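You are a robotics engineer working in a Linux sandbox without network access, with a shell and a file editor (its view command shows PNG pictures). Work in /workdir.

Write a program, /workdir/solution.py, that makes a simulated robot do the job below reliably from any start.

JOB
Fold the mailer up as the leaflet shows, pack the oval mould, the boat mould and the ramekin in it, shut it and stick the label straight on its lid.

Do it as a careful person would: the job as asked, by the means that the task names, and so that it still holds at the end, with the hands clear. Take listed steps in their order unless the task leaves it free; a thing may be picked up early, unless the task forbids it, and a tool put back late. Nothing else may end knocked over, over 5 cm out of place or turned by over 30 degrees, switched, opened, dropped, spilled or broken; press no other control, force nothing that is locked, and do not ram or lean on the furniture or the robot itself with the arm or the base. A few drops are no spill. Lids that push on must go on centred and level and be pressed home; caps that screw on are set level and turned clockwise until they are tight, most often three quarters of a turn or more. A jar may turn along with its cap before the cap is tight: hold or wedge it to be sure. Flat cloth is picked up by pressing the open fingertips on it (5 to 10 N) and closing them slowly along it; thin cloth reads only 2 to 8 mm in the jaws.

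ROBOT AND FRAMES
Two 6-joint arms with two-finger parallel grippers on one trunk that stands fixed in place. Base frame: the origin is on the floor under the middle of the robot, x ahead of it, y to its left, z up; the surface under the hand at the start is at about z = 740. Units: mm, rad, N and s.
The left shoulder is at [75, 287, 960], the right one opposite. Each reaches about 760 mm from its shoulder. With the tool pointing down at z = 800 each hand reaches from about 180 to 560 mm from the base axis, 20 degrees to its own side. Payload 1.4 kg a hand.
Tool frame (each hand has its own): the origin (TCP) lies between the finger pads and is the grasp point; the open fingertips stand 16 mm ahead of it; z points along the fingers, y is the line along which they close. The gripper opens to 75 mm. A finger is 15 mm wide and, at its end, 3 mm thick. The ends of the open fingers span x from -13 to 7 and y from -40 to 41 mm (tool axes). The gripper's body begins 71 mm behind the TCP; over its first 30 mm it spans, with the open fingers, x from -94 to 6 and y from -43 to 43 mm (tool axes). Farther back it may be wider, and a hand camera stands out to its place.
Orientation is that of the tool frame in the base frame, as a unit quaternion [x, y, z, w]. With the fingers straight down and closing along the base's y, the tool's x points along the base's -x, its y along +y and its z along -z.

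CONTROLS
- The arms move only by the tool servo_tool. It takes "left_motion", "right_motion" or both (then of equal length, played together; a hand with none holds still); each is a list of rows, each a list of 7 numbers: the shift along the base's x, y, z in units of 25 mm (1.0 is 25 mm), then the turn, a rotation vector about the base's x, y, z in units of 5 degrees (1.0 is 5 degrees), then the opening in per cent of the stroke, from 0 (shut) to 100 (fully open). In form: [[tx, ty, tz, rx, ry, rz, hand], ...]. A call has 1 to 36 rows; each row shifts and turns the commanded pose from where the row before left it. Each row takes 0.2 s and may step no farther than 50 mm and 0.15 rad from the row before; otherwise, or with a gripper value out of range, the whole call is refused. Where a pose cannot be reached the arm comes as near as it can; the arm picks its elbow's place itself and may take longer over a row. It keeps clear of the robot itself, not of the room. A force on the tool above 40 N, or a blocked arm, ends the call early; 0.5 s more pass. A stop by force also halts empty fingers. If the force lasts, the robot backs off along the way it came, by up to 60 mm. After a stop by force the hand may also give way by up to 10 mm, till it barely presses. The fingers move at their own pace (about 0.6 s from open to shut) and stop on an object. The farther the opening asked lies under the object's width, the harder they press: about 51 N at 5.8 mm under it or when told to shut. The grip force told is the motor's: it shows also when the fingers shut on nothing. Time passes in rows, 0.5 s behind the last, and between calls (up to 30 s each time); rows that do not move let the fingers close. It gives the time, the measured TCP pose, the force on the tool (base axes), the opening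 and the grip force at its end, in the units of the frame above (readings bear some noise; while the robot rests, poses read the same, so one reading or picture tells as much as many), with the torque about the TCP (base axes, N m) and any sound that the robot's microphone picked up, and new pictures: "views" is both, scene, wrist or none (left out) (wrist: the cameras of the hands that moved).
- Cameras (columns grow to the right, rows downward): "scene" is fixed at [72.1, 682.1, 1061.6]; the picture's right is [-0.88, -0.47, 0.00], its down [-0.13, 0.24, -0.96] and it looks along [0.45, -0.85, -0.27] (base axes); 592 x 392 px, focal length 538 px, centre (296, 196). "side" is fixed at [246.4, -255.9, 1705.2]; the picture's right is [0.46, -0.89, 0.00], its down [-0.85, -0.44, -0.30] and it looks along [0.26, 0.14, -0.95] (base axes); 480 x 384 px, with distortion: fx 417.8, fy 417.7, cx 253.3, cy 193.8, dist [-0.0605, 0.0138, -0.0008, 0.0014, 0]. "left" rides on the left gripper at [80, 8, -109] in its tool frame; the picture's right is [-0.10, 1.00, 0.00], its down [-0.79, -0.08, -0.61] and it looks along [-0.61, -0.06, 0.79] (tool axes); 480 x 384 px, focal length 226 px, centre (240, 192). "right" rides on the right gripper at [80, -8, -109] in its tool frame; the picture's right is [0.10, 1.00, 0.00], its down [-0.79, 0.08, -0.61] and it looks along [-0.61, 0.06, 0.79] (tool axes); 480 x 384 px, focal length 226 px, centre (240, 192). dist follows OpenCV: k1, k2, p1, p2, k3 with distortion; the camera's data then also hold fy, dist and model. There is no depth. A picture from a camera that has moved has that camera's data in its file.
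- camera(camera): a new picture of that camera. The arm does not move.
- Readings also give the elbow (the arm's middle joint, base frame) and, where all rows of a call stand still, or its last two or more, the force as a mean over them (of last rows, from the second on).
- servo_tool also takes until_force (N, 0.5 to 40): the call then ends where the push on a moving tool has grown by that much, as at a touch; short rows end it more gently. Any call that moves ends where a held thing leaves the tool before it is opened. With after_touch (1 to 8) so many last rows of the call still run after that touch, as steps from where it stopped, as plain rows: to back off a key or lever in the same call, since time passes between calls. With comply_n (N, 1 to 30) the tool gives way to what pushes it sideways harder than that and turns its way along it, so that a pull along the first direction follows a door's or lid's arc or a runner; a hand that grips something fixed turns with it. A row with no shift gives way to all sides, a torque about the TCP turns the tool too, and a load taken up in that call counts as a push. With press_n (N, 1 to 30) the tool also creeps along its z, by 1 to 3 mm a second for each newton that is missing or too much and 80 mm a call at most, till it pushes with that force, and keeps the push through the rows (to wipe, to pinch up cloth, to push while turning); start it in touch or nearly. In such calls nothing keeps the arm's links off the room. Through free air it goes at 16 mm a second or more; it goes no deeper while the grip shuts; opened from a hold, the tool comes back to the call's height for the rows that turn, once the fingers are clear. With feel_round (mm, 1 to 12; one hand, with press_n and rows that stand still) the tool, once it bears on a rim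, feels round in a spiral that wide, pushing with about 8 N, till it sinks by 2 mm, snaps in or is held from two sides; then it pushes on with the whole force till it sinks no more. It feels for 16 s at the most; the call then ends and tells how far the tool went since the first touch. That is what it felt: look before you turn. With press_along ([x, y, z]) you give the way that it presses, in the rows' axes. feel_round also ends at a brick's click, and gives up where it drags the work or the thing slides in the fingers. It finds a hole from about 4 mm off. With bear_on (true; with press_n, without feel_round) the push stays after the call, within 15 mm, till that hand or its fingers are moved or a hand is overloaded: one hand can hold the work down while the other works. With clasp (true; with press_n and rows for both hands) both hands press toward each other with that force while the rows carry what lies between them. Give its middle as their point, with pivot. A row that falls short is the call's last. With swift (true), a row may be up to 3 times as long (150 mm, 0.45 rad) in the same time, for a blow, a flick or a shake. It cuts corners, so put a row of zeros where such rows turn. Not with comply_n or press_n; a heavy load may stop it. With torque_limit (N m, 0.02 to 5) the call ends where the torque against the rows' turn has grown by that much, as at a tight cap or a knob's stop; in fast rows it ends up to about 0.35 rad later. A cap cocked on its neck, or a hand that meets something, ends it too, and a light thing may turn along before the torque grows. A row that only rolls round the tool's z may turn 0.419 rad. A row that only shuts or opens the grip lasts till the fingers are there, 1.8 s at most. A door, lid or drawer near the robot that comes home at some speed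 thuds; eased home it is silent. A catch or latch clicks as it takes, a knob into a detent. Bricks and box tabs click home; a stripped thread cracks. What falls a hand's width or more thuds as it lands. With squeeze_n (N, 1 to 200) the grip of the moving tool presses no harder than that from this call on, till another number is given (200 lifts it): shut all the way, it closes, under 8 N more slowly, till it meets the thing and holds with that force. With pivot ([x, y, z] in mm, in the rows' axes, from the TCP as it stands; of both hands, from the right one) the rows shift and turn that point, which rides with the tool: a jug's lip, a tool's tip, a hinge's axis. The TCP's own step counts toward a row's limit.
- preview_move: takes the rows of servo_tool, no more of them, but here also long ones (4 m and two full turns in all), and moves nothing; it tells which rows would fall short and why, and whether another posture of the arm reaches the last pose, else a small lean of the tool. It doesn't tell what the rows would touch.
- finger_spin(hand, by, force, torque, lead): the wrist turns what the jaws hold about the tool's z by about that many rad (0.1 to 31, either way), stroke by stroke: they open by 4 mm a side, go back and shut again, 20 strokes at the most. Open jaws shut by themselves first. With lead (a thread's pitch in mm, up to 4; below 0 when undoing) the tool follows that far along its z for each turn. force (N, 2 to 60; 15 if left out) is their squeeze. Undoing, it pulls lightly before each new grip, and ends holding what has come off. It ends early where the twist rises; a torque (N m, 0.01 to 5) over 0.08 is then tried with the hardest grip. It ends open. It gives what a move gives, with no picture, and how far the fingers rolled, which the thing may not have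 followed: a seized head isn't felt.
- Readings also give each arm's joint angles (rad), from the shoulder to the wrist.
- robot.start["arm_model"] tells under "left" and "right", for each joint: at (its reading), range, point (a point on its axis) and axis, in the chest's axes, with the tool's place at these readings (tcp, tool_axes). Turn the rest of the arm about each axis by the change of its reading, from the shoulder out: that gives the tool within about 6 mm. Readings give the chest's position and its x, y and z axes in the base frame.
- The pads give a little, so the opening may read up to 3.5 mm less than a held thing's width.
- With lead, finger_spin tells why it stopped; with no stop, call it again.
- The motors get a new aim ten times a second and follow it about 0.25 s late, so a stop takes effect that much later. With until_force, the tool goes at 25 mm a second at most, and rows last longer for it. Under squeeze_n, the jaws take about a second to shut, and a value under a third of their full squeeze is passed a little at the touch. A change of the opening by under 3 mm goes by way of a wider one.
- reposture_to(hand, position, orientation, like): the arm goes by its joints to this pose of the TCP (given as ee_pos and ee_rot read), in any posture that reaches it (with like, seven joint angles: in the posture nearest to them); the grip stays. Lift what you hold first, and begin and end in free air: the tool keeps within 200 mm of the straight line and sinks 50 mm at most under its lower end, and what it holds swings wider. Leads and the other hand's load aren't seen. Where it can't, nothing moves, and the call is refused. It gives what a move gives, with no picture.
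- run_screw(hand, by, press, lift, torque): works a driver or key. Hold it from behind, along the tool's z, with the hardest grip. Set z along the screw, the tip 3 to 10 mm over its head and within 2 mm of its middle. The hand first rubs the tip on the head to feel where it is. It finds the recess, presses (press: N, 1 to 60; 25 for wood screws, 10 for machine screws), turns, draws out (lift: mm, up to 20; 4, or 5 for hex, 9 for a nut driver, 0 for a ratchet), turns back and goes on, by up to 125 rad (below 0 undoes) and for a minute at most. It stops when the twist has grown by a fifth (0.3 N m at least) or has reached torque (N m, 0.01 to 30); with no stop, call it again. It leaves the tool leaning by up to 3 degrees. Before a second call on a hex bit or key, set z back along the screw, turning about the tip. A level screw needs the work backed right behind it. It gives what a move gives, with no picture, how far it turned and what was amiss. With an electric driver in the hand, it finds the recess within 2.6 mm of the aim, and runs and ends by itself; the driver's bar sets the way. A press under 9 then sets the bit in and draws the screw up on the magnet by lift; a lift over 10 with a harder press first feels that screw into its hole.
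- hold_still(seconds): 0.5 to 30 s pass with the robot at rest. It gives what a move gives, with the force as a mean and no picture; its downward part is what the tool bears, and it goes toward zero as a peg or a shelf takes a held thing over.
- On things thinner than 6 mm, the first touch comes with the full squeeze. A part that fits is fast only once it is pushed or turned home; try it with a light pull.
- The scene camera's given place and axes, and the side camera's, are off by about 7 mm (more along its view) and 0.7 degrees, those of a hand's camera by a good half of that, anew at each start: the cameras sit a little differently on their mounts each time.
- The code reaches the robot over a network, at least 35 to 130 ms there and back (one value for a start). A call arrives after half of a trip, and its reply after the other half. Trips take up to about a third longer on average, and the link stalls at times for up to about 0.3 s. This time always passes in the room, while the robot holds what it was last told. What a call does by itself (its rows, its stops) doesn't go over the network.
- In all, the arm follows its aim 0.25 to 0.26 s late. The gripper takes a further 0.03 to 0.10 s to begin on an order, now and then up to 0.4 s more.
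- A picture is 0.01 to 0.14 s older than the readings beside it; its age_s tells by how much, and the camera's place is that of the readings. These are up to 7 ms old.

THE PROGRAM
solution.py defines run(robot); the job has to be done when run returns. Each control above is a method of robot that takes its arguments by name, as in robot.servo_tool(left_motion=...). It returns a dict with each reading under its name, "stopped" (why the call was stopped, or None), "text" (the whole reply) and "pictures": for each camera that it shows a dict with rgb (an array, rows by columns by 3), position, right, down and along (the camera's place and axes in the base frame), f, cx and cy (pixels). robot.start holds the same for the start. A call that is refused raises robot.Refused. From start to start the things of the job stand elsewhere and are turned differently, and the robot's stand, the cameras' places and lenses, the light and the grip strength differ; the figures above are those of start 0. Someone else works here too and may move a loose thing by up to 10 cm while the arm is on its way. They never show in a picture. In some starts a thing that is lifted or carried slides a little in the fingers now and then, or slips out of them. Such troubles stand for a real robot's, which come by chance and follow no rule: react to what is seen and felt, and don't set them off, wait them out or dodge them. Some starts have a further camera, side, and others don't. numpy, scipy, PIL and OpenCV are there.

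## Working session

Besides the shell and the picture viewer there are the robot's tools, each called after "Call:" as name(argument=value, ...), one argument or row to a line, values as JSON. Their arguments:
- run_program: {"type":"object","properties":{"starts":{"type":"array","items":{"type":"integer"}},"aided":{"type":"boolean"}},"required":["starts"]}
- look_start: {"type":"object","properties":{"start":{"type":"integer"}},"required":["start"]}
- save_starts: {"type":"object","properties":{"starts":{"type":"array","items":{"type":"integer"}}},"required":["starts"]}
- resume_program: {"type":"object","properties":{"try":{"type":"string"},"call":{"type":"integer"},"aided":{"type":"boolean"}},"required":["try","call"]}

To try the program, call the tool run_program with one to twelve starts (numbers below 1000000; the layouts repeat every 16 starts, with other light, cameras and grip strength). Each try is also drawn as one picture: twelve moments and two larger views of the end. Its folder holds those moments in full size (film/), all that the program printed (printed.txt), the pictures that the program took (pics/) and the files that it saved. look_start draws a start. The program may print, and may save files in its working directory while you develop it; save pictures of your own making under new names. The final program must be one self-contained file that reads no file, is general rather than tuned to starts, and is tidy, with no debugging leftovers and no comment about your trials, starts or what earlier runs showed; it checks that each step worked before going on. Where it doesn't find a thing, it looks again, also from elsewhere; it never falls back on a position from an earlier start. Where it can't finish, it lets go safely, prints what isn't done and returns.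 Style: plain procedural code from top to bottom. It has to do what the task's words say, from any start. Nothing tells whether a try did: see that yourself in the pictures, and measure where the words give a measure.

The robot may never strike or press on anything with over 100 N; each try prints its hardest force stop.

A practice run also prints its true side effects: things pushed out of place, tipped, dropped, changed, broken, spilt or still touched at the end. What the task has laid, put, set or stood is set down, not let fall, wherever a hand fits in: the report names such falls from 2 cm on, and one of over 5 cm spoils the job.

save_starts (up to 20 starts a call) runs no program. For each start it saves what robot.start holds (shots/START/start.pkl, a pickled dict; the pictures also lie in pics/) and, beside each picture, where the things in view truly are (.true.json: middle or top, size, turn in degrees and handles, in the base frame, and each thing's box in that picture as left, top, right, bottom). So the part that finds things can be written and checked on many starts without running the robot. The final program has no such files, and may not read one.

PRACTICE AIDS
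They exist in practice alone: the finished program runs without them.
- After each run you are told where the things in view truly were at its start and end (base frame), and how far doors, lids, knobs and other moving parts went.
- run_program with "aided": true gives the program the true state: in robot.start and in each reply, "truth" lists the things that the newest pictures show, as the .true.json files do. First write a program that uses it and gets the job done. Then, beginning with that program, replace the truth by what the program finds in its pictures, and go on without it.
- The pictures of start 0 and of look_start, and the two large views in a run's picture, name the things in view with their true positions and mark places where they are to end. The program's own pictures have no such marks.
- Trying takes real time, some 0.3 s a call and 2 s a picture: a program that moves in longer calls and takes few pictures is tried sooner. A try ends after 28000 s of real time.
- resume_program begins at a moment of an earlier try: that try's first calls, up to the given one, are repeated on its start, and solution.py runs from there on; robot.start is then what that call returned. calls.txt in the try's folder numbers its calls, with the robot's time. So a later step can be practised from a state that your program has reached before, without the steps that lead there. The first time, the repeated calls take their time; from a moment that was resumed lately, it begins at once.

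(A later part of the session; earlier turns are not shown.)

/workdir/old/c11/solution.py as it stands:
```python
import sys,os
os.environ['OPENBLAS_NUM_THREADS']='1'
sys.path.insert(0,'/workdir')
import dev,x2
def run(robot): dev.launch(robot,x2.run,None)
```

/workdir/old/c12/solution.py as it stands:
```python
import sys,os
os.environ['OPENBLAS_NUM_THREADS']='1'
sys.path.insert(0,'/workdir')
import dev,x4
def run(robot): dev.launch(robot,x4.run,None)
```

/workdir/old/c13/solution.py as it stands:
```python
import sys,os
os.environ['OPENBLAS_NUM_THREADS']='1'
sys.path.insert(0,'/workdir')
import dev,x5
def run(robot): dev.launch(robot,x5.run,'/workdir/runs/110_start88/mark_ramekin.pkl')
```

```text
truly, at the start (base frame, mm): mailer middle [419.0, -167.0, 741.0], turned -55.0 degrees; oval mould middle [400.0, -396.0, 749.0], turned -60.0 degrees; mailer inside top [422.0, -165.0, 743.0], turned -55.0 degrees; boat mould middle [394.0, 113.0, 748.0], turned -74.0 degrees; ramekin middle [522.0, 109.0, 751.0], turned -141.0 degrees; label middle [581.0, -469.0, 815.0], turned -108.0 degrees; plain silver cup middle [368.0, 400.0, 753.0], turned -154.0 degrees; plain silver cup middle [368.0, 325.0, 753.0], turned -141.0 degrees; plain silver cup middle [368.0, 475.0, 753.0], turned -167.0 degrees; fluted gold cup middle [444.0, 400.0, 753.0], turned -154.0 degrees; plain silver cup middle [368.0, 250.0, 753.0], turned -128.0 degrees; fluted gold cup middle [444.0, 325.0, 753.0], turned -141.0 degrees; fluted gold cup middle [444.0, 475.0, 753.0], turned -167.0 degrees; mailer right front ear middle [415.0, -300.0, 741.0], turned to -0.0 degrees (shut 90.0, open 0.0); fluted gold cup middle [444.0, 250.0, 753.0], turned -128.0 degrees; mailer front wall middle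 [353.0, -213.0, 741.0], turned to 0.0 degrees (shut 90.0, open 0.0)
truly, at the end (base frame, mm): mailer middle [386.0, -34.0, 741.0], turned -89.0 degrees; oval mould middle [393.0, 8.0, 752.0], turned -87.0 degrees; mailer inside top [390.0, -34.0, 743.0], turned -89.0 degrees; boat mould middle [386.0, -87.0, 751.0], turned -89.0 degrees; ramekin middle [395.0, -45.0, 754.0], turned 172.0 degrees; label middle [379.0, -56.0, 799.0], turned -90.0 degrees; mailer right wall top middle [388.0, -119.0, 799.0], turned to 92.8 degrees (shut 90.0, open 0.0); plain silver cup middle [368.0, 250.0, 753.0], turned -128.0 degrees; mailer right front ear middle [357.0, -120.0, 771.0], turned to 89.4 degrees (shut 90.0, open 0.0); mailer right outer wall middle [388.0, -122.0, 771.0], turned to 89.5 degrees (shut 90.0, open 0.0); mailer right lid wing middle [389.0, -110.0, 776.0], turned to 93.0 degrees (shut 90.0, open 0.0); mailer right inner wall middle [388.0, -115.0, 771.0], turned to 86.5 degrees (shut 90.0, open 0.0); plain silver cup middle [368.0, 325.0, 753.0], turned -141.0 degrees; fluted gold cup middle [444.0, 250.0, 753.0], turned -128.0 degrees; mailer right back ear middle [416.0, -118.0, 769.0], turned to 89.5 degrees (shut 90.0, open 0.0); mailer left wall top middle [384.0, 51.0, 799.0], turned to 93.9 degrees (shut 90.0, open 0.0)
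truly, parts that move: mailer right front ear turns from 90 (shut) to 0 (open) degrees: -0 at the start, -78.9 to 165.4 on the way, 89.4 at the end; mailer front wall turns from 90 (shut) to 0 (open) degrees: 0 at the start, 0 to 161.5 on the way, 84.8 at the end; mailer left front ear turns from 90 (shut) to 0 (open) degrees: -0 at the start, -78.9 to 165.2 on the way, 89.4 at the end; mailer left inner wall turns from 90 (shut) to 0 (open) degrees: -0 at the start, -0.1 to 108.6 on the way, 85.4 at the end; mailer left outer wall turns from 90 (shut) to 0 (open) degrees: -0 at the start, -1.2 to 90.5 on the way, 89.5 at the end; mailer left wall top turns from 90 (shut) to 0 (open) degrees: -0 at the start, -0 to 99.2 on the way, 93.9 at the end; mailer right outer wall turns from 90 (shut) to 0 (open) degrees: -0 at the start, -0 to 90.4 on the way, 89.5 at the end; mailer right wall top turns from 90 (shut) to 0 (open) degrees: -0 at the start, -0 to 99.1 on the way, 92.8 at the end
The mailer is folded, packed, shut and labelled.

start 170: the program ran to its end; ended at 1163 s after 678 calls; force stops 0; side effects: none; picture: runs/122_start170/film.png
truly, at the start (base frame, mm): mailer middle [479.0, 9.0, 741.0], turned -100.0 degrees; oval mould middle [430.0, -268.0, 749.0], turned 3.0 degrees; mailer inside top [483.0, 8.0, 743.0], turned -100.0 degrees; boat mould middle [490.0, 304.0, 748.0], turned -69.0 degrees; ramekin middle [614.0, 239.0, 751.0], turned 30.0 degrees; label middle [553.0, -331.0, 815.0], turned -79.0 degrees; mailer right front ear middle [383.0, -83.0, 741.0], turned to -0.0 degrees (shut 90.0, open 0.0); mailer right inner wall middle [448.0, -170.0, 741.0], turned to -0.0 degrees (shut 90.0, open 0.0); mailer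 right wall top middle [453.0, -139.0, 741.0], turned to -0.0 degrees (shut 90.0, open 0.0); mailer right outer wall middle [459.0, -107.0, 741.0], turned to -0.0 degrees (shut 90.0, open 0.0); plain silver cup middle [418.0, 475.0, 753.0], turned -141.0 degrees; plain silver cup middle [418.0, 400.0, 753.0], turned -128.0 degrees; plain silver cup middle [418.0, 550.0, 753.0], turned -154.0 degrees; mailer front wall middle [400.0, 23.0, 741.0], turned to 0.0 degrees (shut 90.0, open 0.0); plain silver cup middle [418.0, 625.0, 753.0], turned -167.0 degrees; mailer right back ear middle [538.0, -111.0, 741.0], turned to 0.0 degrees (shut 90.0, open 0.0)
truly, at the end (base frame, mm): mailer middle [398.0, 6.0, 741.0], turned -88.0 degrees; oval mould middle [405.0, 48.0, 752.0], turned 94.0 degrees; mailer inside top [402.0, 6.0, 743.0], turned -88.0 degrees; boat mould middle [409.0, -46.0, 751.0], turned -106.0 degrees; ramekin middle [413.0, -4.0, 754.0], turned -56.0 degrees; label middle [401.0, -15.0, 799.0], turned -89.0 degrees; mailer right wall top middle [401.0, -79.0, 799.0], turned to 93.5 degrees (shut 90.0, open 0.0); mailer left wall top middle [394.0, 91.0, 799.0], turned to 93.9 degrees (shut 90.0, open 0.0); mailer right front ear middle [369.0, -80.0, 771.0], turned to 89.4 degrees (shut 90.0, open 0.0); mailer right outer wall middle [401.0, -82.0, 771.0], turned to 89.5 degrees (shut 90.0, open 0.0); mailer left front ear middle [363.0, 90.0, 771.0], turned to 89.4 degrees (shut 90.0, open 0.0); mailer right lid wing middle [401.0, -70.0, 776.0], turned to 92.1 degrees (shut 90.0, open 0.0); mailer right inner wall middle [401.0, -75.0, 771.0], turned to 85.8 degrees (shut 90.0, open 0.0); mailer left outer wall middle [394.0, 95.0, 771.0], turned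 to 89.5 degrees (shut 90.0, open 0.0); mailer left lid wing middle [396.0, 83.0, 776.0], turned to 91.8 degrees (shut 90.0, open 0.0); mailer left inner wall middle [395.0, 88.0, 771.0], turned to 85.4 degrees (shut 90.0, open 0.0)
truly, parts that move: mailer right front ear turns from 90 (shut) to 0 (open) degrees: -0 at the start, -78.9 to 164.8 on the way, 89.4 at the end; mailer right inner wall turns from 90 (shut) to 0 (open) degrees: -0 at the start, -0.1 to 107.7 on the way, 85.8 at the end; mailer right wall top turns from 90 (shut) to 0 (open) degrees: -0 at the start, -0 to 98.7 on the way, 93.5 at the end; mailer right outer wall turns from 90 (shut) to 0 (open) degrees: -0 at the start, -0 to 90.3 on the way, 89.5 at the end; mailer front wall turns from 90 (shut) to 0 (open) degrees: 0 at the start, 0 to 161.8 on the way, 85 at the end; mailer right back ear turns from 90 (shut) to 0 (open) degrees: 0 at the start, -53.7 to 172 on the way, 89.5 at the end; mailer left front ear turns from 90 (shut) to 0 (open) degrees: -0 at the start, -78.9 to 165.2 on the way, 89.4 at the end; mailer left outer wall turns from 90 (shut) to 0 (open) degrees: -0 at the start, -0.2 to 90.5 on the way, 89.5 at the end
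The mailer is folded, packed, shut and labelled.

start 171: the program ran to its end; ended at 1193 s after 675 calls; force stops 0; side effects: none; picture: runs/122_start171/film.png
truly, at the start (base frame, mm): mailer middle [427.0, -25.0, 741.0], turned -90.0 degrees; oval mould middle [450.0, -374.0, 749.0], turned -26.0 degrees; mailer inside top [431.0, -25.0, 743.0], turned -90.0 degrees; boat mould middle [470.0, 304.0, 748.0], turned 167.0 degrees; ramekin middle [577.0, 300.0, 751.0], turned 129.0 degrees; label middle [524.0, -355.0, 815.0], turned -90.0 degrees; mailer left front ear middle [348.0, 83.0, 741.0], turned to -0.0 degrees (shut 90.0, open 0.0); mailer right front ear middle [348.0, -132.0, 741.0], turned to -0.0 degrees (shut 90.0, open 0.0); mailer left outer wall middle [427.0, 93.0, 741.0], turned to -0.0 degrees (shut 90.0, open 0.0); mailer left wall top middle [427.0, 125.0, 741.0], turned to -0.0 degrees (shut 90.0, open 0.0); mailer front wall middle [347.0, -24.0, 741.0], turned to -0.0 degrees (shut 90.0, open 0.0); mailer left inner wall middle [427.0, 157.0, 741.0], turned to -0.0 degrees (shut 90.0, open 0.0); mailer right outer wall middle [427.0, -142.0, 741.0], turned to -0.0 degrees (shut 90.0, open 0.0); mailer right wall top middle [427.0, -174.0, 741.0], turned to -0.0 degrees (shut 90.0, open 0.0); mailer right inner wall middle [427.0, -206.0, 741.0], turned to -0.0 degrees (shut 90.0, open 0.0); mailer left back ear middle [506.0, 83.0, 741.0], turned to 0.0 degrees (shut 90.0, open 0.0)
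truly, at the end (base frame, mm): mailer middle [393.0, 9.0, 741.0], turned -88.0 degrees; oval mould middle [399.0, 54.0, 752.0], turned 99.0 degrees; mailer inside top [397.0, 9.0, 743.0], turned -88.0 degrees; boat mould middle [402.0, -42.0, 751.0], turned 74.0 degrees; ramekin middle [411.0, 1.0, 754.0], turned 47.0 degrees; label middle [395.0, -10.0, 799.0], turned -88.0 degrees; mailer right wall top middle [397.0, -76.0, 799.0], turned to 93.9 degrees (shut 90.0, open 0.0); mailer left wall top middle [390.0, 94.0, 799.0], turned to 94.3 degrees (shut 90.0, open 0.0); mailer right front ear middle [365.0, -77.0, 771.0], turned to 89.4 degrees (shut 90.0, open 0.0); mailer left front ear middle [359.0, 93.0, 771.0], turned to 89.4 degrees (shut 90.0, open 0.0); mailer right outer wall middle [397.0, -79.0, 771.0], turned to 89.5 degrees (shut 90.0, open 0.0); mailer right lid wing middle [397.0, -67.0, 776.0], turned to 92.1 degrees (shut 90.0, open 0.0); mailer right inner wall middle [396.0, -72.0, 771.0], turned to 85.4 degrees (shut 90.0, open 0.0); mailer left outer wall middle [390.0, 98.0, 771.0], turned to 89.5 degrees (shut 90.0, open 0.0); mailer left lid wing middle [391.0, 85.0, 776.0], turned to 92.4 degrees (shut 90.0, open 0.0); mailer left inner wall middle [390.0, 91.0, 771.0], turned to 85.0 degrees (shut 90.0, open 0.0)
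truly, parts that move: mailer left front ear turns from 90 (shut) to 0 (open) degrees: -0 at the start, -78.9 to 165.4 on the way, 89.4 at the end; mailer right front ear turns from 90 (shut) to 0 (open) degrees: -0 at the start, -78.9 to 164.2 on the way, 89.4 at the end; mailer left outer wall turns from 90 (shut) to 0 (open) degrees: -0 at the start, -0.2 to 90.5 on the way, 89.5 at the end; mailer left wall top turns from 90 (shut) to 0 (open) degrees: -0 at the start, -0 to 98.5 on the way, 94.3 at the end; mailer front wall turns from 90 (shut) to 0 (open) degrees: -0 at the start, -0 to 161.7 on the way, 85 at the end; mailer left inner wall turns from 90 (shut) to 0 (open) degrees: -0 at the start, -0.1 to 109.3 on the way, 85 at the end; mailer right outer wall turns from 90 (shut) to 0 (open) degrees: -0 at the start, -0 to 90.2 on the way, 89.5 at the end; mailer right wall top turns from 90 (shut) to 0 (open) degrees: -0 at the start, -0 to 98.9 on the way, 93.9 at the end
The mailer is folded, packed, shut and labelled.

start 172: the program ran to its end; ended at 1267 s after 733 calls; force stops 0; side effects: none; picture: runs/122_start172/film.png
truly, at the start (base frame, mm): mailer middle [437.0, 12.0, 741.0], turned -60.0 degrees; oval mould middle [419.0, -245.0, 749.0], turned -64.0 degrees; mailer inside top [440.0, 14.0, 743.0], turned -60.0 degrees; boat mould middle [356.0, 181.0, 751.0], turned 27.0 degrees; ramekin middle [585.0, 287.0, 751.0], turned -96.0 degrees; label middle [516.0, -356.0, 815.0], turned -82.0 degrees; mailer left inner wall middle [347.0, 169.0, 741.0], turned to 0.0 degrees (shut 90.0, open 0.0); mailer left wall top middle [363.0, 142.0, 741.0], turned to -0.0 degrees (shut 90.0, open 0.0); mailer left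 outer wall middle [379.0, 114.0, 741.0], turned to -0.0 degrees (shut 90.0, open 0.0); mailer left front ear middle [315.0, 66.0, 742.0], turned to -0.0 degrees (shut 90.0, open 0.0); mailer left back ear middle [452.0, 144.0, 741.0], turned to 0.0 degrees (shut 90.0, open 0.0); mailer front wall middle [367.0, -28.0, 741.0], turned to -0.0 degrees (shut 90.0, open 0.0); mailer right front ear middle [422.0, -121.0, 741.0], turned to -0.0 degrees (shut 90.0, open 0.0); mailer back wall middle [507.0, 52.0, 741.0], turned to -0.0 degrees (shut 90.0, open 0.0); mailer left lid wing middle [527.0, 176.0, 741.0], turned to 0.0 degrees (shut 90.0, open 0.0); plain silver cup middle [368.0, 400.0, 753.0], turned -128.0 degrees
truly, at the end (base frame, mm): mailer middle [391.0, -12.0, 741.0], turned -90.0 degrees; oval mould middle [392.0, 30.0, 752.0], turned -86.0 degrees; boat mould middle [390.0, -61.0, 751.0], turned 85.0 degrees; ramekin middle [404.0, -21.0, 754.0], turned -177.0 degrees; label middle [392.0, -31.0, 799.0], turned -89.0 degrees; mailer right wall top middle [392.0, -97.0, 799.0], turned to 93.2 degrees (shut 90.0, open 0.0); mailer left wall top middle [391.0, 73.0, 799.0], turned to 94.2 degrees (shut 90.0, open 0.0); mailer right front ear middle [360.0, -98.0, 771.0], turned to 89.4 degrees (shut 90.0, open 0.0); mailer left front ear middle [359.0, 73.0, 771.0], turned to 89.4 degrees (shut 90.0, open 0.0); mailer right outer wall middle [392.0, -101.0, 771.0], turned to 89.5 degrees (shut 90.0, open 0.0); mailer left outer wall middle [391.0, 76.0, 771.0], turned to 89.5 degrees (shut 90.0, open 0.0); mailer right lid wing middle [392.0, -89.0, 776.0], turned to 91.6 degrees (shut 90.0, open 0.0); mailer right inner wall middle [391.0, -94.0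, 771.0], turned to 86.0 degrees (shut 90.0, open 0.0); mailer left lid wing middle [392.0, 64.0, 776.0], turned to 92.0 degrees (shut 90.0, open 0.0); mailer left inner wall middle [391.0, 69.0, 771.0], turned to 85.1 degrees (shut 90.0, open 0.0); mailer right back ear middle [420.0, -97.0, 769.0], turned to 89.5 degrees (shut 90.0, open 0.0)
truly, parts that move: mailer left inner wall turns from 90 (shut) to 0 (open) degrees: 0 at the start, 0 to 102.4 on the way, 85.1 at the end; mailer left wall top turns from 90 (shut) to 0 (open) degrees: -0 at the start, -0.1 to 98.3 on the way, 94.2 at the end; mailer left outer wall turns from 90 (shut) to 0 (open) degrees: -0 at the start, -0.3 to 90.5 on the way, 89.5 at the end; mailer left front ear turns from 90 (shut) to 0 (open) degrees: -0 at the start, -78.9 to 164.5 on the way, 89.4 at the end; mailer left back ear turns from 90 (shut) to 0 (open) degrees: 0 at the start, -42.5 to 172 on the way, 89.5 at the end; mailer front wall turns from 90 (shut) to 0 (open) degrees: -0 at the start, -0 to 161.4 on the way, 85.3 at the end; mailer right front ear turns from 90 (shut) to 0 (open) degrees: -0 at the start, -78.9 to 165 on the way, 89.4 at the end; mailer back wall turns from 90 (shut) to 0 (open) degrees: -0 at the start, -0 to 162 on the way, 91.3 at the end
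The mailer is folded, packed, shut and labelled.

start 173: the program ran to its end; ended at 1156 s after 680 calls; force stops 0; side effects: none; picture: runs/122_start173/film.png
truly, at the start (base frame, mm): mailer middle [347.0, 46.0, 741.0], turned -83.0 degrees; oval mould middle [323.0, -254.0, 749.0], turned 2.0 degrees; mailer inside top [351.0, 47.0, 743.0], turned -83.0 degrees; boat mould middle [601.0, 220.0, 748.0], turned -169.0 degrees; ramekin middle [408.0, 311.0, 751.0], turned -78.0 degrees; label middle [470.0, -311.0, 815.0], turned -69.0 degrees; mailer left outer wall middle [332.0, 163.0, 741.0], turned to -0.0 degrees (shut 90.0, open 0.0); mailer left front ear middle [254.0, 143.0, 741.0], turned to -0.0 degrees (shut 90.0, open 0.0); mailer left wall top middle [328.0, 195.0, 741.0], turned to -0.0 degrees (shut 90.0, open 0.0); mailer right front ear middle [282.0, -70.0, 741.0], turned to -0.0 degrees (shut 90.0, open 0.0); mailer left inner wall middle [324.0, 226.0, 741.0], turned to -0.0 degrees (shut 90.0, open 0.0); mailer left back ear middle [411.0, 163.0, 741.0], turned to 0.0 degrees (shut 90.0, open 0.0); mailer front wall middle [267.0, 36.0, 741.0], turned to 0.0 degrees (shut 90.0, open 0.0); mailer right outer wall middle [362.0, -70.0, 741.0], turned to -0.0 degrees (shut 90.0, open 0.0); mailer right wall top middle [366.0, -102.0, 741.0], turned to -0.0 degrees (shut 90.0, open 0.0); mailer right inner wall middle [370.0, -134.0, 741.0], turned to -0.0 degrees (shut 90.0, open 0.0)
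truly, at the end (base frame, mm): mailer middle [387.0, 29.0, 741.0], turned -87.0 degrees; oval mould middle [386.0, 69.0, 752.0], turned -80.0 degrees; boat mould middle [387.0, -22.0, 751.0], turned -98.0 degrees; label middle [382.0, 5.0, 799.0], turned -87.0 degrees; mailer left wall top middle [383.0, 114.0, 799.0], turned to 93.8 degrees (shut 90.0, open 0.0); mailer left front ear middle [351.0, 112.0, 771.0], turned to 89.4 degrees (shut 90.0, open 0.0); mailer left outer wall middle [383.0, 117.0, 771.0], turned to 89.5 degrees (shut 90.0, open 0.0); mailer left lid wing middle [384.0, 105.0, 776.0], turned to 91.6 degrees (shut 90.0, open 0.0); mailer left inner wall middle [383.0, 110.0, 771.0], turned to 85.5 degrees (shut 90.0, open 0.0); mailer left back ear middle [411.0, 115.0, 769.0], turned to 89.5 degrees (shut 90.0, open 0.0); mailer right wall top middle [390.0, -57.0, 799.0], turned to 92.7 degrees (shut 90.0, open 0.0); mailer right front ear middle [359.0, -58.0, 771.0], turned to 89.4 degrees (shut 90.0, open 0.0); mailer lid middle [387.0, 29.0, 797.0], turned to 91.3 degrees (shut 90.0, open 0.0); plain silver cup middle [318.0, 400.0, 753.0], turned -128.0 degrees; mailer right outer wall middle [390.0, -60.0, 771.0], turned to 89.5 degrees (shut 90.0, open 0.0); mailer right inner wall middle [390.0, -53.0, 771.0], turned to 86.5 degrees (shut 90.0, open 0.0)
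truly, parts that move: mailer left outer wall turns from 90 (shut) to 0 (open) degrees: -0 at the start, -0.2 to 90.5 on the way, 89.5 at the end; mailer left front ear turns from 90 (shut) to 0 (open) degrees: -0 at the start, -78.8 to 165.2 on the way, 89.4 at the end; mailer left wall top turns from 90 (shut) to 0 (open) degrees: -0 at the start, -0 to 99.1 on the way, 93.8 at the end; mailer right front ear turns from 90 (shut) to 0 (open) degrees: -0 at the start, -78.8 to 165.8 on the way, 89.4 at the end; mailer left inner wall turns from 90 (shut) to 0 (open) degrees: -0 at the start, -0.1 to 108.8 on the way, 85.5 at the end; mailer left back ear turns from 90 (shut) to 0 (open) degrees: 0 at the start, -48.7 to 172 on the way, 89.5 at the end; mailer front wall turns from 90 (shut) to 0 (open) degrees: 0 at the start, -0.1 to 161.3 on the way, 84.7 at the end; mailer right outer wall turns from 90 (shut) to 0 (open) degrees: -0 at the start, -0 to 90.4 on the way, 89.5 at the end
The mailer is folded, packed, shut and labelled.

start 174: the program ran to its end; ended at 1457 s after 832 calls; force stops 0; side effects: none; picture: runs/122_start174/film.png
truly, at the start (base frame, mm): mailer middle [436.0, -7.0, 741.0], turned -84.0 degrees; oval mould middle [444.0, -297.0, 749.0], turned -34.0 degrees; mailer inside top [440.0, -7.0, 743.0], turned -84.0 degrees; boat mould middle [524.0, 210.0, 748.0], turned -6.0 degrees; ramekin middle [393.0, 255.0, 751.0], turned 132.0 degrees; label middle [542.0, -271.0, 815.0], turned -78.0 degrees; mailer left front ear middle [347.0, 92.0, 741.0], turned to -0.0 degrees (shut 90.0, open 0.0); mailer right front ear middle [368.0, -121.0, 741.0], turned to -0.0 degrees (shut 90.0, open 0.0); mailer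 left wall top middle [422.0, 142.0, 741.0], turned to -0.0 degrees (shut 90.0, open 0.0); mailer left outer wall middle [425.0, 110.0, 741.0], turned to -0.0 degrees (shut 90.0, open 0.0); mailer right inner wall middle [453.0, -187.0, 741.0], turned to -0.0 degrees (shut 90.0, open 0.0); mailer right wall top middle [450.0, -156.0, 741.0], turned to -0.0 degrees (shut 90.0, open 0.0); mailer left inner wall middle [419.0, 174.0, 741.0], turned to -0.0 degrees (shut 90.0, open 0.0); mailer right outer wall middle [447.0, -124.0, 741.0], turned to -0.0 degrees (shut 90.0, open 0.0); mailer front wall middle [356.0, -15.0, 741.0], turned to 0.0 degrees (shut 90.0, open 0.0); mailer left back ear middle [504.0, 108.0, 741.0], turned to 0.0 degrees (shut 90.0, open 0.0)
truly, at the end (base frame, mm): mailer middle [387.0, 44.0, 741.0], turned -90.0 degrees; oval mould middle [393.0, 88.0, 752.0], turned -70.0 degrees; mailer inside top [391.0, 44.0, 743.0], turned -90.0 degrees; boat mould middle [391.0, -7.0, 751.0], turned 79.0 degrees; ramekin middle [397.0, 35.0, 754.0], turned -36.0 degrees; label middle [389.0, 26.0, 801.0], turned -90.0 degrees; mailer left wall top middle [388.0, 130.0, 799.0], turned to 94.3 degrees (shut 90.0, open 0.0); mailer left front ear middle [356.0, 130.0, 771.0], turned to 89.4 degrees (shut 90.0, open 0.0); mailer left outer wall middle [388.0, 133.0, 771.0], turned to 89.5 degrees (shut 90.0, open 0.0); mailer left lid wing middle [388.0, 120.0, 778.0], turned to 93.1 degrees (shut 90.0, open 0.0); mailer left inner wall middle [388.0, 126.0, 771.0], turned to 85.0 degrees (shut 90.0, open 0.0); mailer left back ear middle [416.0, 129.0, 769.0], turned to 89.5 degrees (shut 90.0, open 0.0); mailer lid middle [388.0, 44.0, 799.0], turned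 to 89.6 degrees (shut 90.0, open 0.0); mailer right wall top middle [387.0, -41.0, 799.0], turned to 91.2 degrees (shut 90.0, open 0.0); mailer tuck flap middle [338.0, 45.0, 772.0], turned to 89.7 degrees (shut 90.0, open 0.0); mailer front wall middle [333.0, 45.0, 770.0], turned to 85.1 degrees (shut 90.0, open 0.0)
truly, parts that move: mailer left front ear turns from 90 (shut) to 0 (open) degrees: -0 at the start, -78.9 to 164 on the way, 89.4 at the end; mailer right front ear turns from 90 (shut) to 0 (open) degrees: -0 at the start, -78.9 to 165.2 on the way, 89.4 at the end; mailer left wall top turns from 90 (shut) to 0 (open) degrees: -0 at the start, -0 to 98.4 on the way, 94.3 at the end; mailer left outer wall turns from 90 (shut) to 0 (open) degrees: -0 at the start, -0.2 to 90.5 on the way, 89.5 at the end; mailer right inner wall turns from 90 (shut) to 0 (open) degrees: -0 at the start, -0 to 108.9 on the way, 88.1 at the end; mailer right wall top turns from 90 (shut) to 0 (open) degrees: -0 at the start, -0 to 98.6 on the way, 91.2 at the end; mailer left inner wall turns from 90 (shut) to 0 (open) degrees: -0 at the start, -0.1 to 108.1 on the way, 85 at the end; mailer right outer wall turns from 90 (shut) to 0 (open) degrees: -0 at the start, -0 to 90.1 on the way, 89.5 at the end
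The mailer is folded, packed, shut and labelled.

start 175: the program ran to its end; ended at 1247 s after 716 calls; force stops 0; side effects: none; picture: runs/122_start175/film.png
truly, at the start (base frame, mm): mailer middle [325.0, -41.0, 741.0], turned -57.0 degrees; oval mould middle [366.0, -331.0, 749.0], turned 49.0 degrees; mailer inside top [329.0, -39.0, 743.0], turned -57.0 degrees; boat mould middle [436.0, 140.0, 751.0], turned -15.0 degrees; ramekin middle [321.0, 251.0, 751.0], turned 89.0 degrees; label middle [450.0, -294.0, 815.0], turned -83.0 degrees; mailer left outer wall middle [261.0, 57.0, 741.0], turned to 0.0 degrees (shut 90.0, open 0.0); mailer left wall top middle [243.0, 84.0, 741.0], turned to 0.0 degrees (shut 90.0, open 0.0); mailer right front ear middle [318.0, -174.0, 742.0], turned to -0.0 degrees (shut 90.0, open 0.0); mailer left inner wall middle [226.0, 111.0, 741.0], turned to 0.0 degrees (shut 90.0, open 0.0); mailer left back ear middle [333.0, 92.0, 741.0], turned to 0.0 degrees (shut 90.0, open 0.0); mailer right wall top middle [408.0, -166.0, 741.0], turned to -0.0 degrees (shut 90.0, open 0.0); mailer right outer wall middle [390.0, -139.0, 741.0], turned to -0.0 degrees (shut 90.0, open 0.0); mailer right inner wall middle [425.0, -192.0, 741.0], turned to -0.0 degrees (shut 90.0, open 0.0); mailer left front ear middle [200.0, 6.0, 741.0], turned to -0.0 degrees (shut 90.0, open 0.0); mailer back wall middle [393.0, 4.0, 741.0], turned to -0.0 degrees (shut 90.0, open 0.0)
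truly, at the end (base frame, mm): mailer middle [402.0, 37.0, 741.0], turned -90.0 degrees; oval mould middle [406.0, 79.0, 752.0], turned 98.0 degrees; mailer inside top [406.0, 37.0, 743.0], turned -90.0 degrees; boat mould middle [405.0, -15.0, 751.0], turned 79.0 degrees; ramekin middle [411.0, 27.0, 754.0], turned -51.0 degrees; label middle [399.0, 13.0, 800.0], turned -90.0 degrees; mailer left wall top middle [402.0, 122.0, 799.0], turned to 94.0 degrees (shut 90.0, open 0.0); mailer left front ear middle [370.0, 122.0, 771.0], turned to 89.4 degrees (shut 90.0, open 0.0); mailer left outer wall middle [402.0, 125.0, 771.0], turned to 89.5 degrees (shut 90.0, open 0.0); mailer left lid wing middle [403.0, 113.0, 776.0], turned to 93.0 degrees (shut 90.0, open 0.0); mailer left inner wall middle [402.0, 118.0, 771.0], turned to 85.3 degrees (shut 90.0, open 0.0); mailer left back ear middle [430.0, 122.0, 769.0], turned to 89.5 degrees (shut 90.0, open 0.0); fluted gold cup middle [344.0, 350.0, 753.0], turned -128.0 degrees; label feeder middle [495.0, -289.0, 777.0], turned -83.0 degrees; plain silver cup middle [268.0, 350.0, 753.0], turned -128.0 degrees; mailer right wall top middle [401.0, -48.0, 800.0], turned to 88.3 degrees (shut 90.0, open 0.0)
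truly, parts that move: mailer left outer wall turns from 90 (shut) to 0 (open) degrees: 0 at the start, -0.2 to 90.5 on the way, 89.5 at the end; mailer left wall top turns from 90 (shut) to 0 (open) degrees: 0 at the start, 0 to 98.9 on the way, 94 at the end; mailer right front ear turns from 90 (shut) to 0 (open) degrees: -0 at the start, -78.5 to 165 on the way, 89.4 at the end; mailer left inner wall turns from 90 (shut) to 0 (open) degrees: 0 at the start, -0.1 to 103 on the way, 85.3 at the end; mailer left back ear turns from 90 (shut) to 0 (open) degrees: 0 at the start, -34.7 to 172 on the way, 89.5 at the end; mailer right wall top turns from 90 (shut) to 0 (open) degrees: -0 at the start, -0 to 99.1 on the way, 88.3 at the end; mailer right outer wall turns from 90 (shut) to 0 (open) degrees: -0 at the start, -0 to 90.4 on the way, 89.5 at the end; mailer right inner wall turns from 90 (shut) to 0 (open) degrees: -0 at the start, -0.1 to 110.2 on the way, 90.9 at the end
The mailer is folded, packed, shut and labelled.

start 176: the program ran to its end; ended at 1240 s after 712 calls; force stops 0; side effects: none; picture: runs/122_start176/film.png
truly, at the start (base frame, mm): mailer middle [385.0, -49.0, 741.0], turned -116.0 degrees; oval mould middle [408.0, -349.0, 749.0], turned 83.0 degrees; mailer inside top [389.0, -50.0, 743.0], turned -116.0 degrees; boat mould middle [366.0, 231.0, 748.0], turned 139.0 degrees; ramekin middle [589.0, 131.0, 751.0], turned 111.0 degrees; label middle [522.0, -366.0, 815.0], turned -82.0 degrees; mailer right inner wall middle [305.0, -211.0, 741.0], turned to -0.0 degrees (shut 90.0, open 0.0); mailer left front ear middle [362.0, 83.0, 741.0], turned to -0.0 degrees (shut 90.0, open 0.0); mailer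 right wall top middle [319.0, -183.0, 741.0], turned to -0.0 degrees (shut 90.0, open 0.0); mailer right outer wall middle [333.0, -154.0, 741.0], turned to -0.0 degrees (shut 90.0, open 0.0); mailer right back ear middle [408.0, -180.0, 741.0], turned to 0.0 degrees (shut 90.0, open 0.0); mailer front wall middle [313.0, -13.0, 741.0], turned to 0.0 degrees (shut 90.0, open 0.0); mailer left outer wall middle [438.0, 57.0, 741.0], turned to -0.0 degrees (shut 90.0, open 0.0); mailer left wall top middle [452.0, 86.0, 741.0], turned to -0.0 degrees (shut 90.0, open 0.0); mailer left inner wall middle [466.0, 114.0, 741.0], turned to -0.0 degrees (shut 90.0, open 0.0); mailer right lid wing middle [485.0, -208.0, 741.0], turned to 0.0 degrees (shut 90.0, open 0.0)
truly, at the end (base frame, mm): mailer middle [378.0, -1.0, 741.0], turned -88.0 degrees; mailer inside top [382.0, -1.0, 743.0], turned -88.0 degrees; ramekin middle [392.0, -10.0, 754.0], turned -18.0 degrees; label middle [376.0, -20.0, 799.0], turned -88.0 degrees; mailer left wall top middle [375.0, 84.0, 799.0], turned to 94.4 degrees (shut 90.0, open 0.0); mailer right wall top middle [380.0, -86.0, 799.0], turned to 93.5 degrees (shut 90.0, open 0.0); mailer right front ear middle [349.0, -87.0, 771.0], turned to 89.4 degrees (shut 90.0, open 0.0); mailer left front ear middle [343.0, 83.0, 771.0], turned to 89.4 degrees (shut 90.0, open 0.0); plain silver cup middle [318.0, 350.0, 753.0], turned -128.0 degrees; mailer right outer wall middle [381.0, -89.0, 771.0], turned to 89.5 degrees (shut 90.0, open 0.0); mailer left outer wall middle [375.0, 88.0, 771.0], turned to 89.5 degrees (shut 90.0, open 0.0); mailer right lid wing middle [381.0, -77.0, 776.0], turned to 92.2 degrees (shut 90.0, open 0.0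); mailer left lid wing middle [376.0, 75.0, 776.0], turned to 92.4 degrees (shut 90.0, open 0.0); mailer right inner wall middle [380.0, -82.0, 771.0], turned to 85.7 degrees (shut 90.0, open 0.0); mailer left inner wall middle [375.0, 81.0, 771.0], turned to 84.9 degrees (shut 90.0, open 0.0); fluted gold cup middle [394.0, 350.0, 753.0], turned -128.0 degrees
truly, parts that move: mailer right inner wall turns from 90 (shut) to 0 (open) degrees: -0 at the start, -0.1 to 108.4 on the way, 85.7 at the end; mailer left front ear turns from 90 (shut) to 0 (open) degrees: -0 at the start, -78.9 to 164.4 on the way, 89.4 at the end; mailer right wall top turns from 90 (shut) to 0 (open) degrees: -0 at the start, -0 to 99.2 on the way, 93.5 at the end; mailer right outer wall turns from 90 (shut) to 0 (open) degrees: -0 at the start, -0 to 90.4 on the way, 89.5 at the end; mailer right back ear turns from 90 (shut) to 0 (open) degrees: 0 at the start, -75.9 to 172 on the way, 89.5 at the end; mailer front wall turns from 90 (shut) to 0 (open) degrees: 0 at the start, 0 to 161.6 on the way, 85 at the end; mailer left outer wall turns from 90 (shut) to 0 (open) degrees: -0 at the start, -0.2 to 90.5 on the way, 89.5 at the end; mailer left wall top turns from 90 (shut) to 0 (open) degrees: -0 at the start, -0 to 98.8 on the way, 94.4 at the end
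The mailer is folded, packed, shut and labelled.

start 177: the program ran to its end; ended at 1269 s after 728 calls; force stops 1, the hardest at 40 N; side effects: none; picture: runs/122_start177/film.png
truly, at the start (base frame, mm): mailer middle [446.0, -3.0, 741.0], turned -92.0 degrees; oval mould middle [504.0, -376.0, 749.0], turned -16.0 degrees; mailer inside top [450.0, -3.0, 743.0], turned -92.0 degrees; boat mould middle [445.0, 265.0, 748.0], turned 95.0 degrees; ramekin middle [641.0, 185.0, 751.0], turned 122.0 degrees; label middle [591.0, -348.0, 815.0], turned -102.0 degrees; mailer right inner wall middle [441.0, -184.0, 741.0], turned to -0.0 degrees (shut 90.0, open 0.0); mailer right front ear middle [364.0, -108.0, 741.0], turned to -0.0 degrees (shut 90.0, open 0.0); mailer right wall top middle [442.0, -153.0, 741.0], turned to -0.0 degrees (shut 90.0, open 0.0); mailer right outer wall middle [443.0, -120.0, 741.0], turned to -0.0 degrees (shut 90.0, open 0.0); mailer right back ear middle [522.0, -113.0, 741.0], turned to 0.0 degrees (shut 90.0, open 0.0); mailer front wall middle [366.0, 0.0, 741.0], turned to 0.0 degrees (shut 90.0, open 0.0); plain silver cup middle [418.0, 425.0, 753.0], turned -141.0 degrees; plain silver cup middle [418.0, 500.0, 753.0], turned -154.0 degrees; plain silver cup middle [418.0, 350.0, 753.0], turned -128.0 degrees; plain silver cup middle [418.0, 575.0, 753.0], turned -167.0 degrees
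truly, at the end (base frame, mm): mailer middle [406.0, 2.0, 741.0], turned -83.0 degrees; oval mould middle [405.0, 46.0, 752.0], turned 106.0 degrees; mailer inside top [410.0, 3.0, 743.0], turned -83.0 degrees; boat mould middle [415.0, -46.0, 751.0], turned 89.0 degrees; ramekin middle [418.0, -5.0, 754.0], turned 11.0 degrees; label middle [408.0, -22.0, 799.0], turned -83.0 degrees; mailer right wall top middle [417.0, -82.0, 799.0], turned to 93.2 degrees (shut 90.0, open 0.0); mailer right front ear middle [386.0, -86.0, 771.0], turned to 89.4 degrees (shut 90.0, open 0.0); mailer right outer wall middle [417.0, -85.0, 771.0], turned to 89.5 degrees (shut 90.0, open 0.0); mailer left wall top middle [395.0, 87.0, 799.0], turned to 94.1 degrees (shut 90.0, open 0.0); mailer right inner wall middle [416.0, -78.0, 771.0], turned to 86.1 degrees (shut 90.0, open 0.0); mailer right lid wing middle [418.0, -70.0, 776.0], turned to 100.9 degrees (shut 90.0, open 0.0); mailer left front ear middle [364.0, 83.0, 771.0], turned to 89.4 degrees (shut 90.0, open 0.0); mailer right back ear middle [446.0, -78.0, 769.0], turned to 89.4 degrees (shut 90.0, open 0.0); mailer left outer wall middle [394.0, 90.0, 771.0], turned to 89.5 degrees (shut 90.0, open 0.0); plain silver cup middle [418.0, 350.0, 753.0], turned -128.0 degrees
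truly, parts that move: mailer right inner wall turns from 90 (shut) to 0 (open) degrees: -0 at the start, -0 to 109 on the way, 86.1 at the end; mailer right front ear turns from 90 (shut) to 0 (open) degrees: -0 at the start, -78.9 to 163.7 on the way, 89.4 at the end; mailer right wall top turns from 90 (shut) to 0 (open) degrees: -0 at the start, -0 to 98.4 on the way, 93.2 at the end; mailer right outer wall turns from 90 (shut) to 0 (open) degrees: -0 at the start, -0 to 90.2 on the way, 89.5 at the end; mailer right back ear turns from 90 (shut) to 0 (open) degrees: 0 at the start, -58.7 to 172 on the way, 89.4 at the end; mailer front wall turns from 90 (shut) to 0 (open) degrees: 0 at the start, 0 to 161.7 on the way, 85 at the end; mailer left front ear turns from 90 (shut) to 0 (open) degrees: -0 at the start, -78.9 to 165.5 on the way, 89.4 at the end; mailer left wall top turns from 90 (shut) to 0 (open) degrees: -0 at the start, -0 to 99.3 on the way, 94.1 at the end
The mailer is folded, packed, shut and labelled.
```

```bash
cd /workdir && cmp solution.py fallback4.py && echo same && wc -l solution.py && ls runs | grep '^122' && ls runs/122_start173
```

```text
same
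2839 solution.py
122_start166
122_start167
122_start168
122_start169
122_start170
122_start171
122_start172
122_start173
122_start174
122_start175
122_start176
122_start177
calls.txt
film
film.png
pics
printed.txt
solution.py
```

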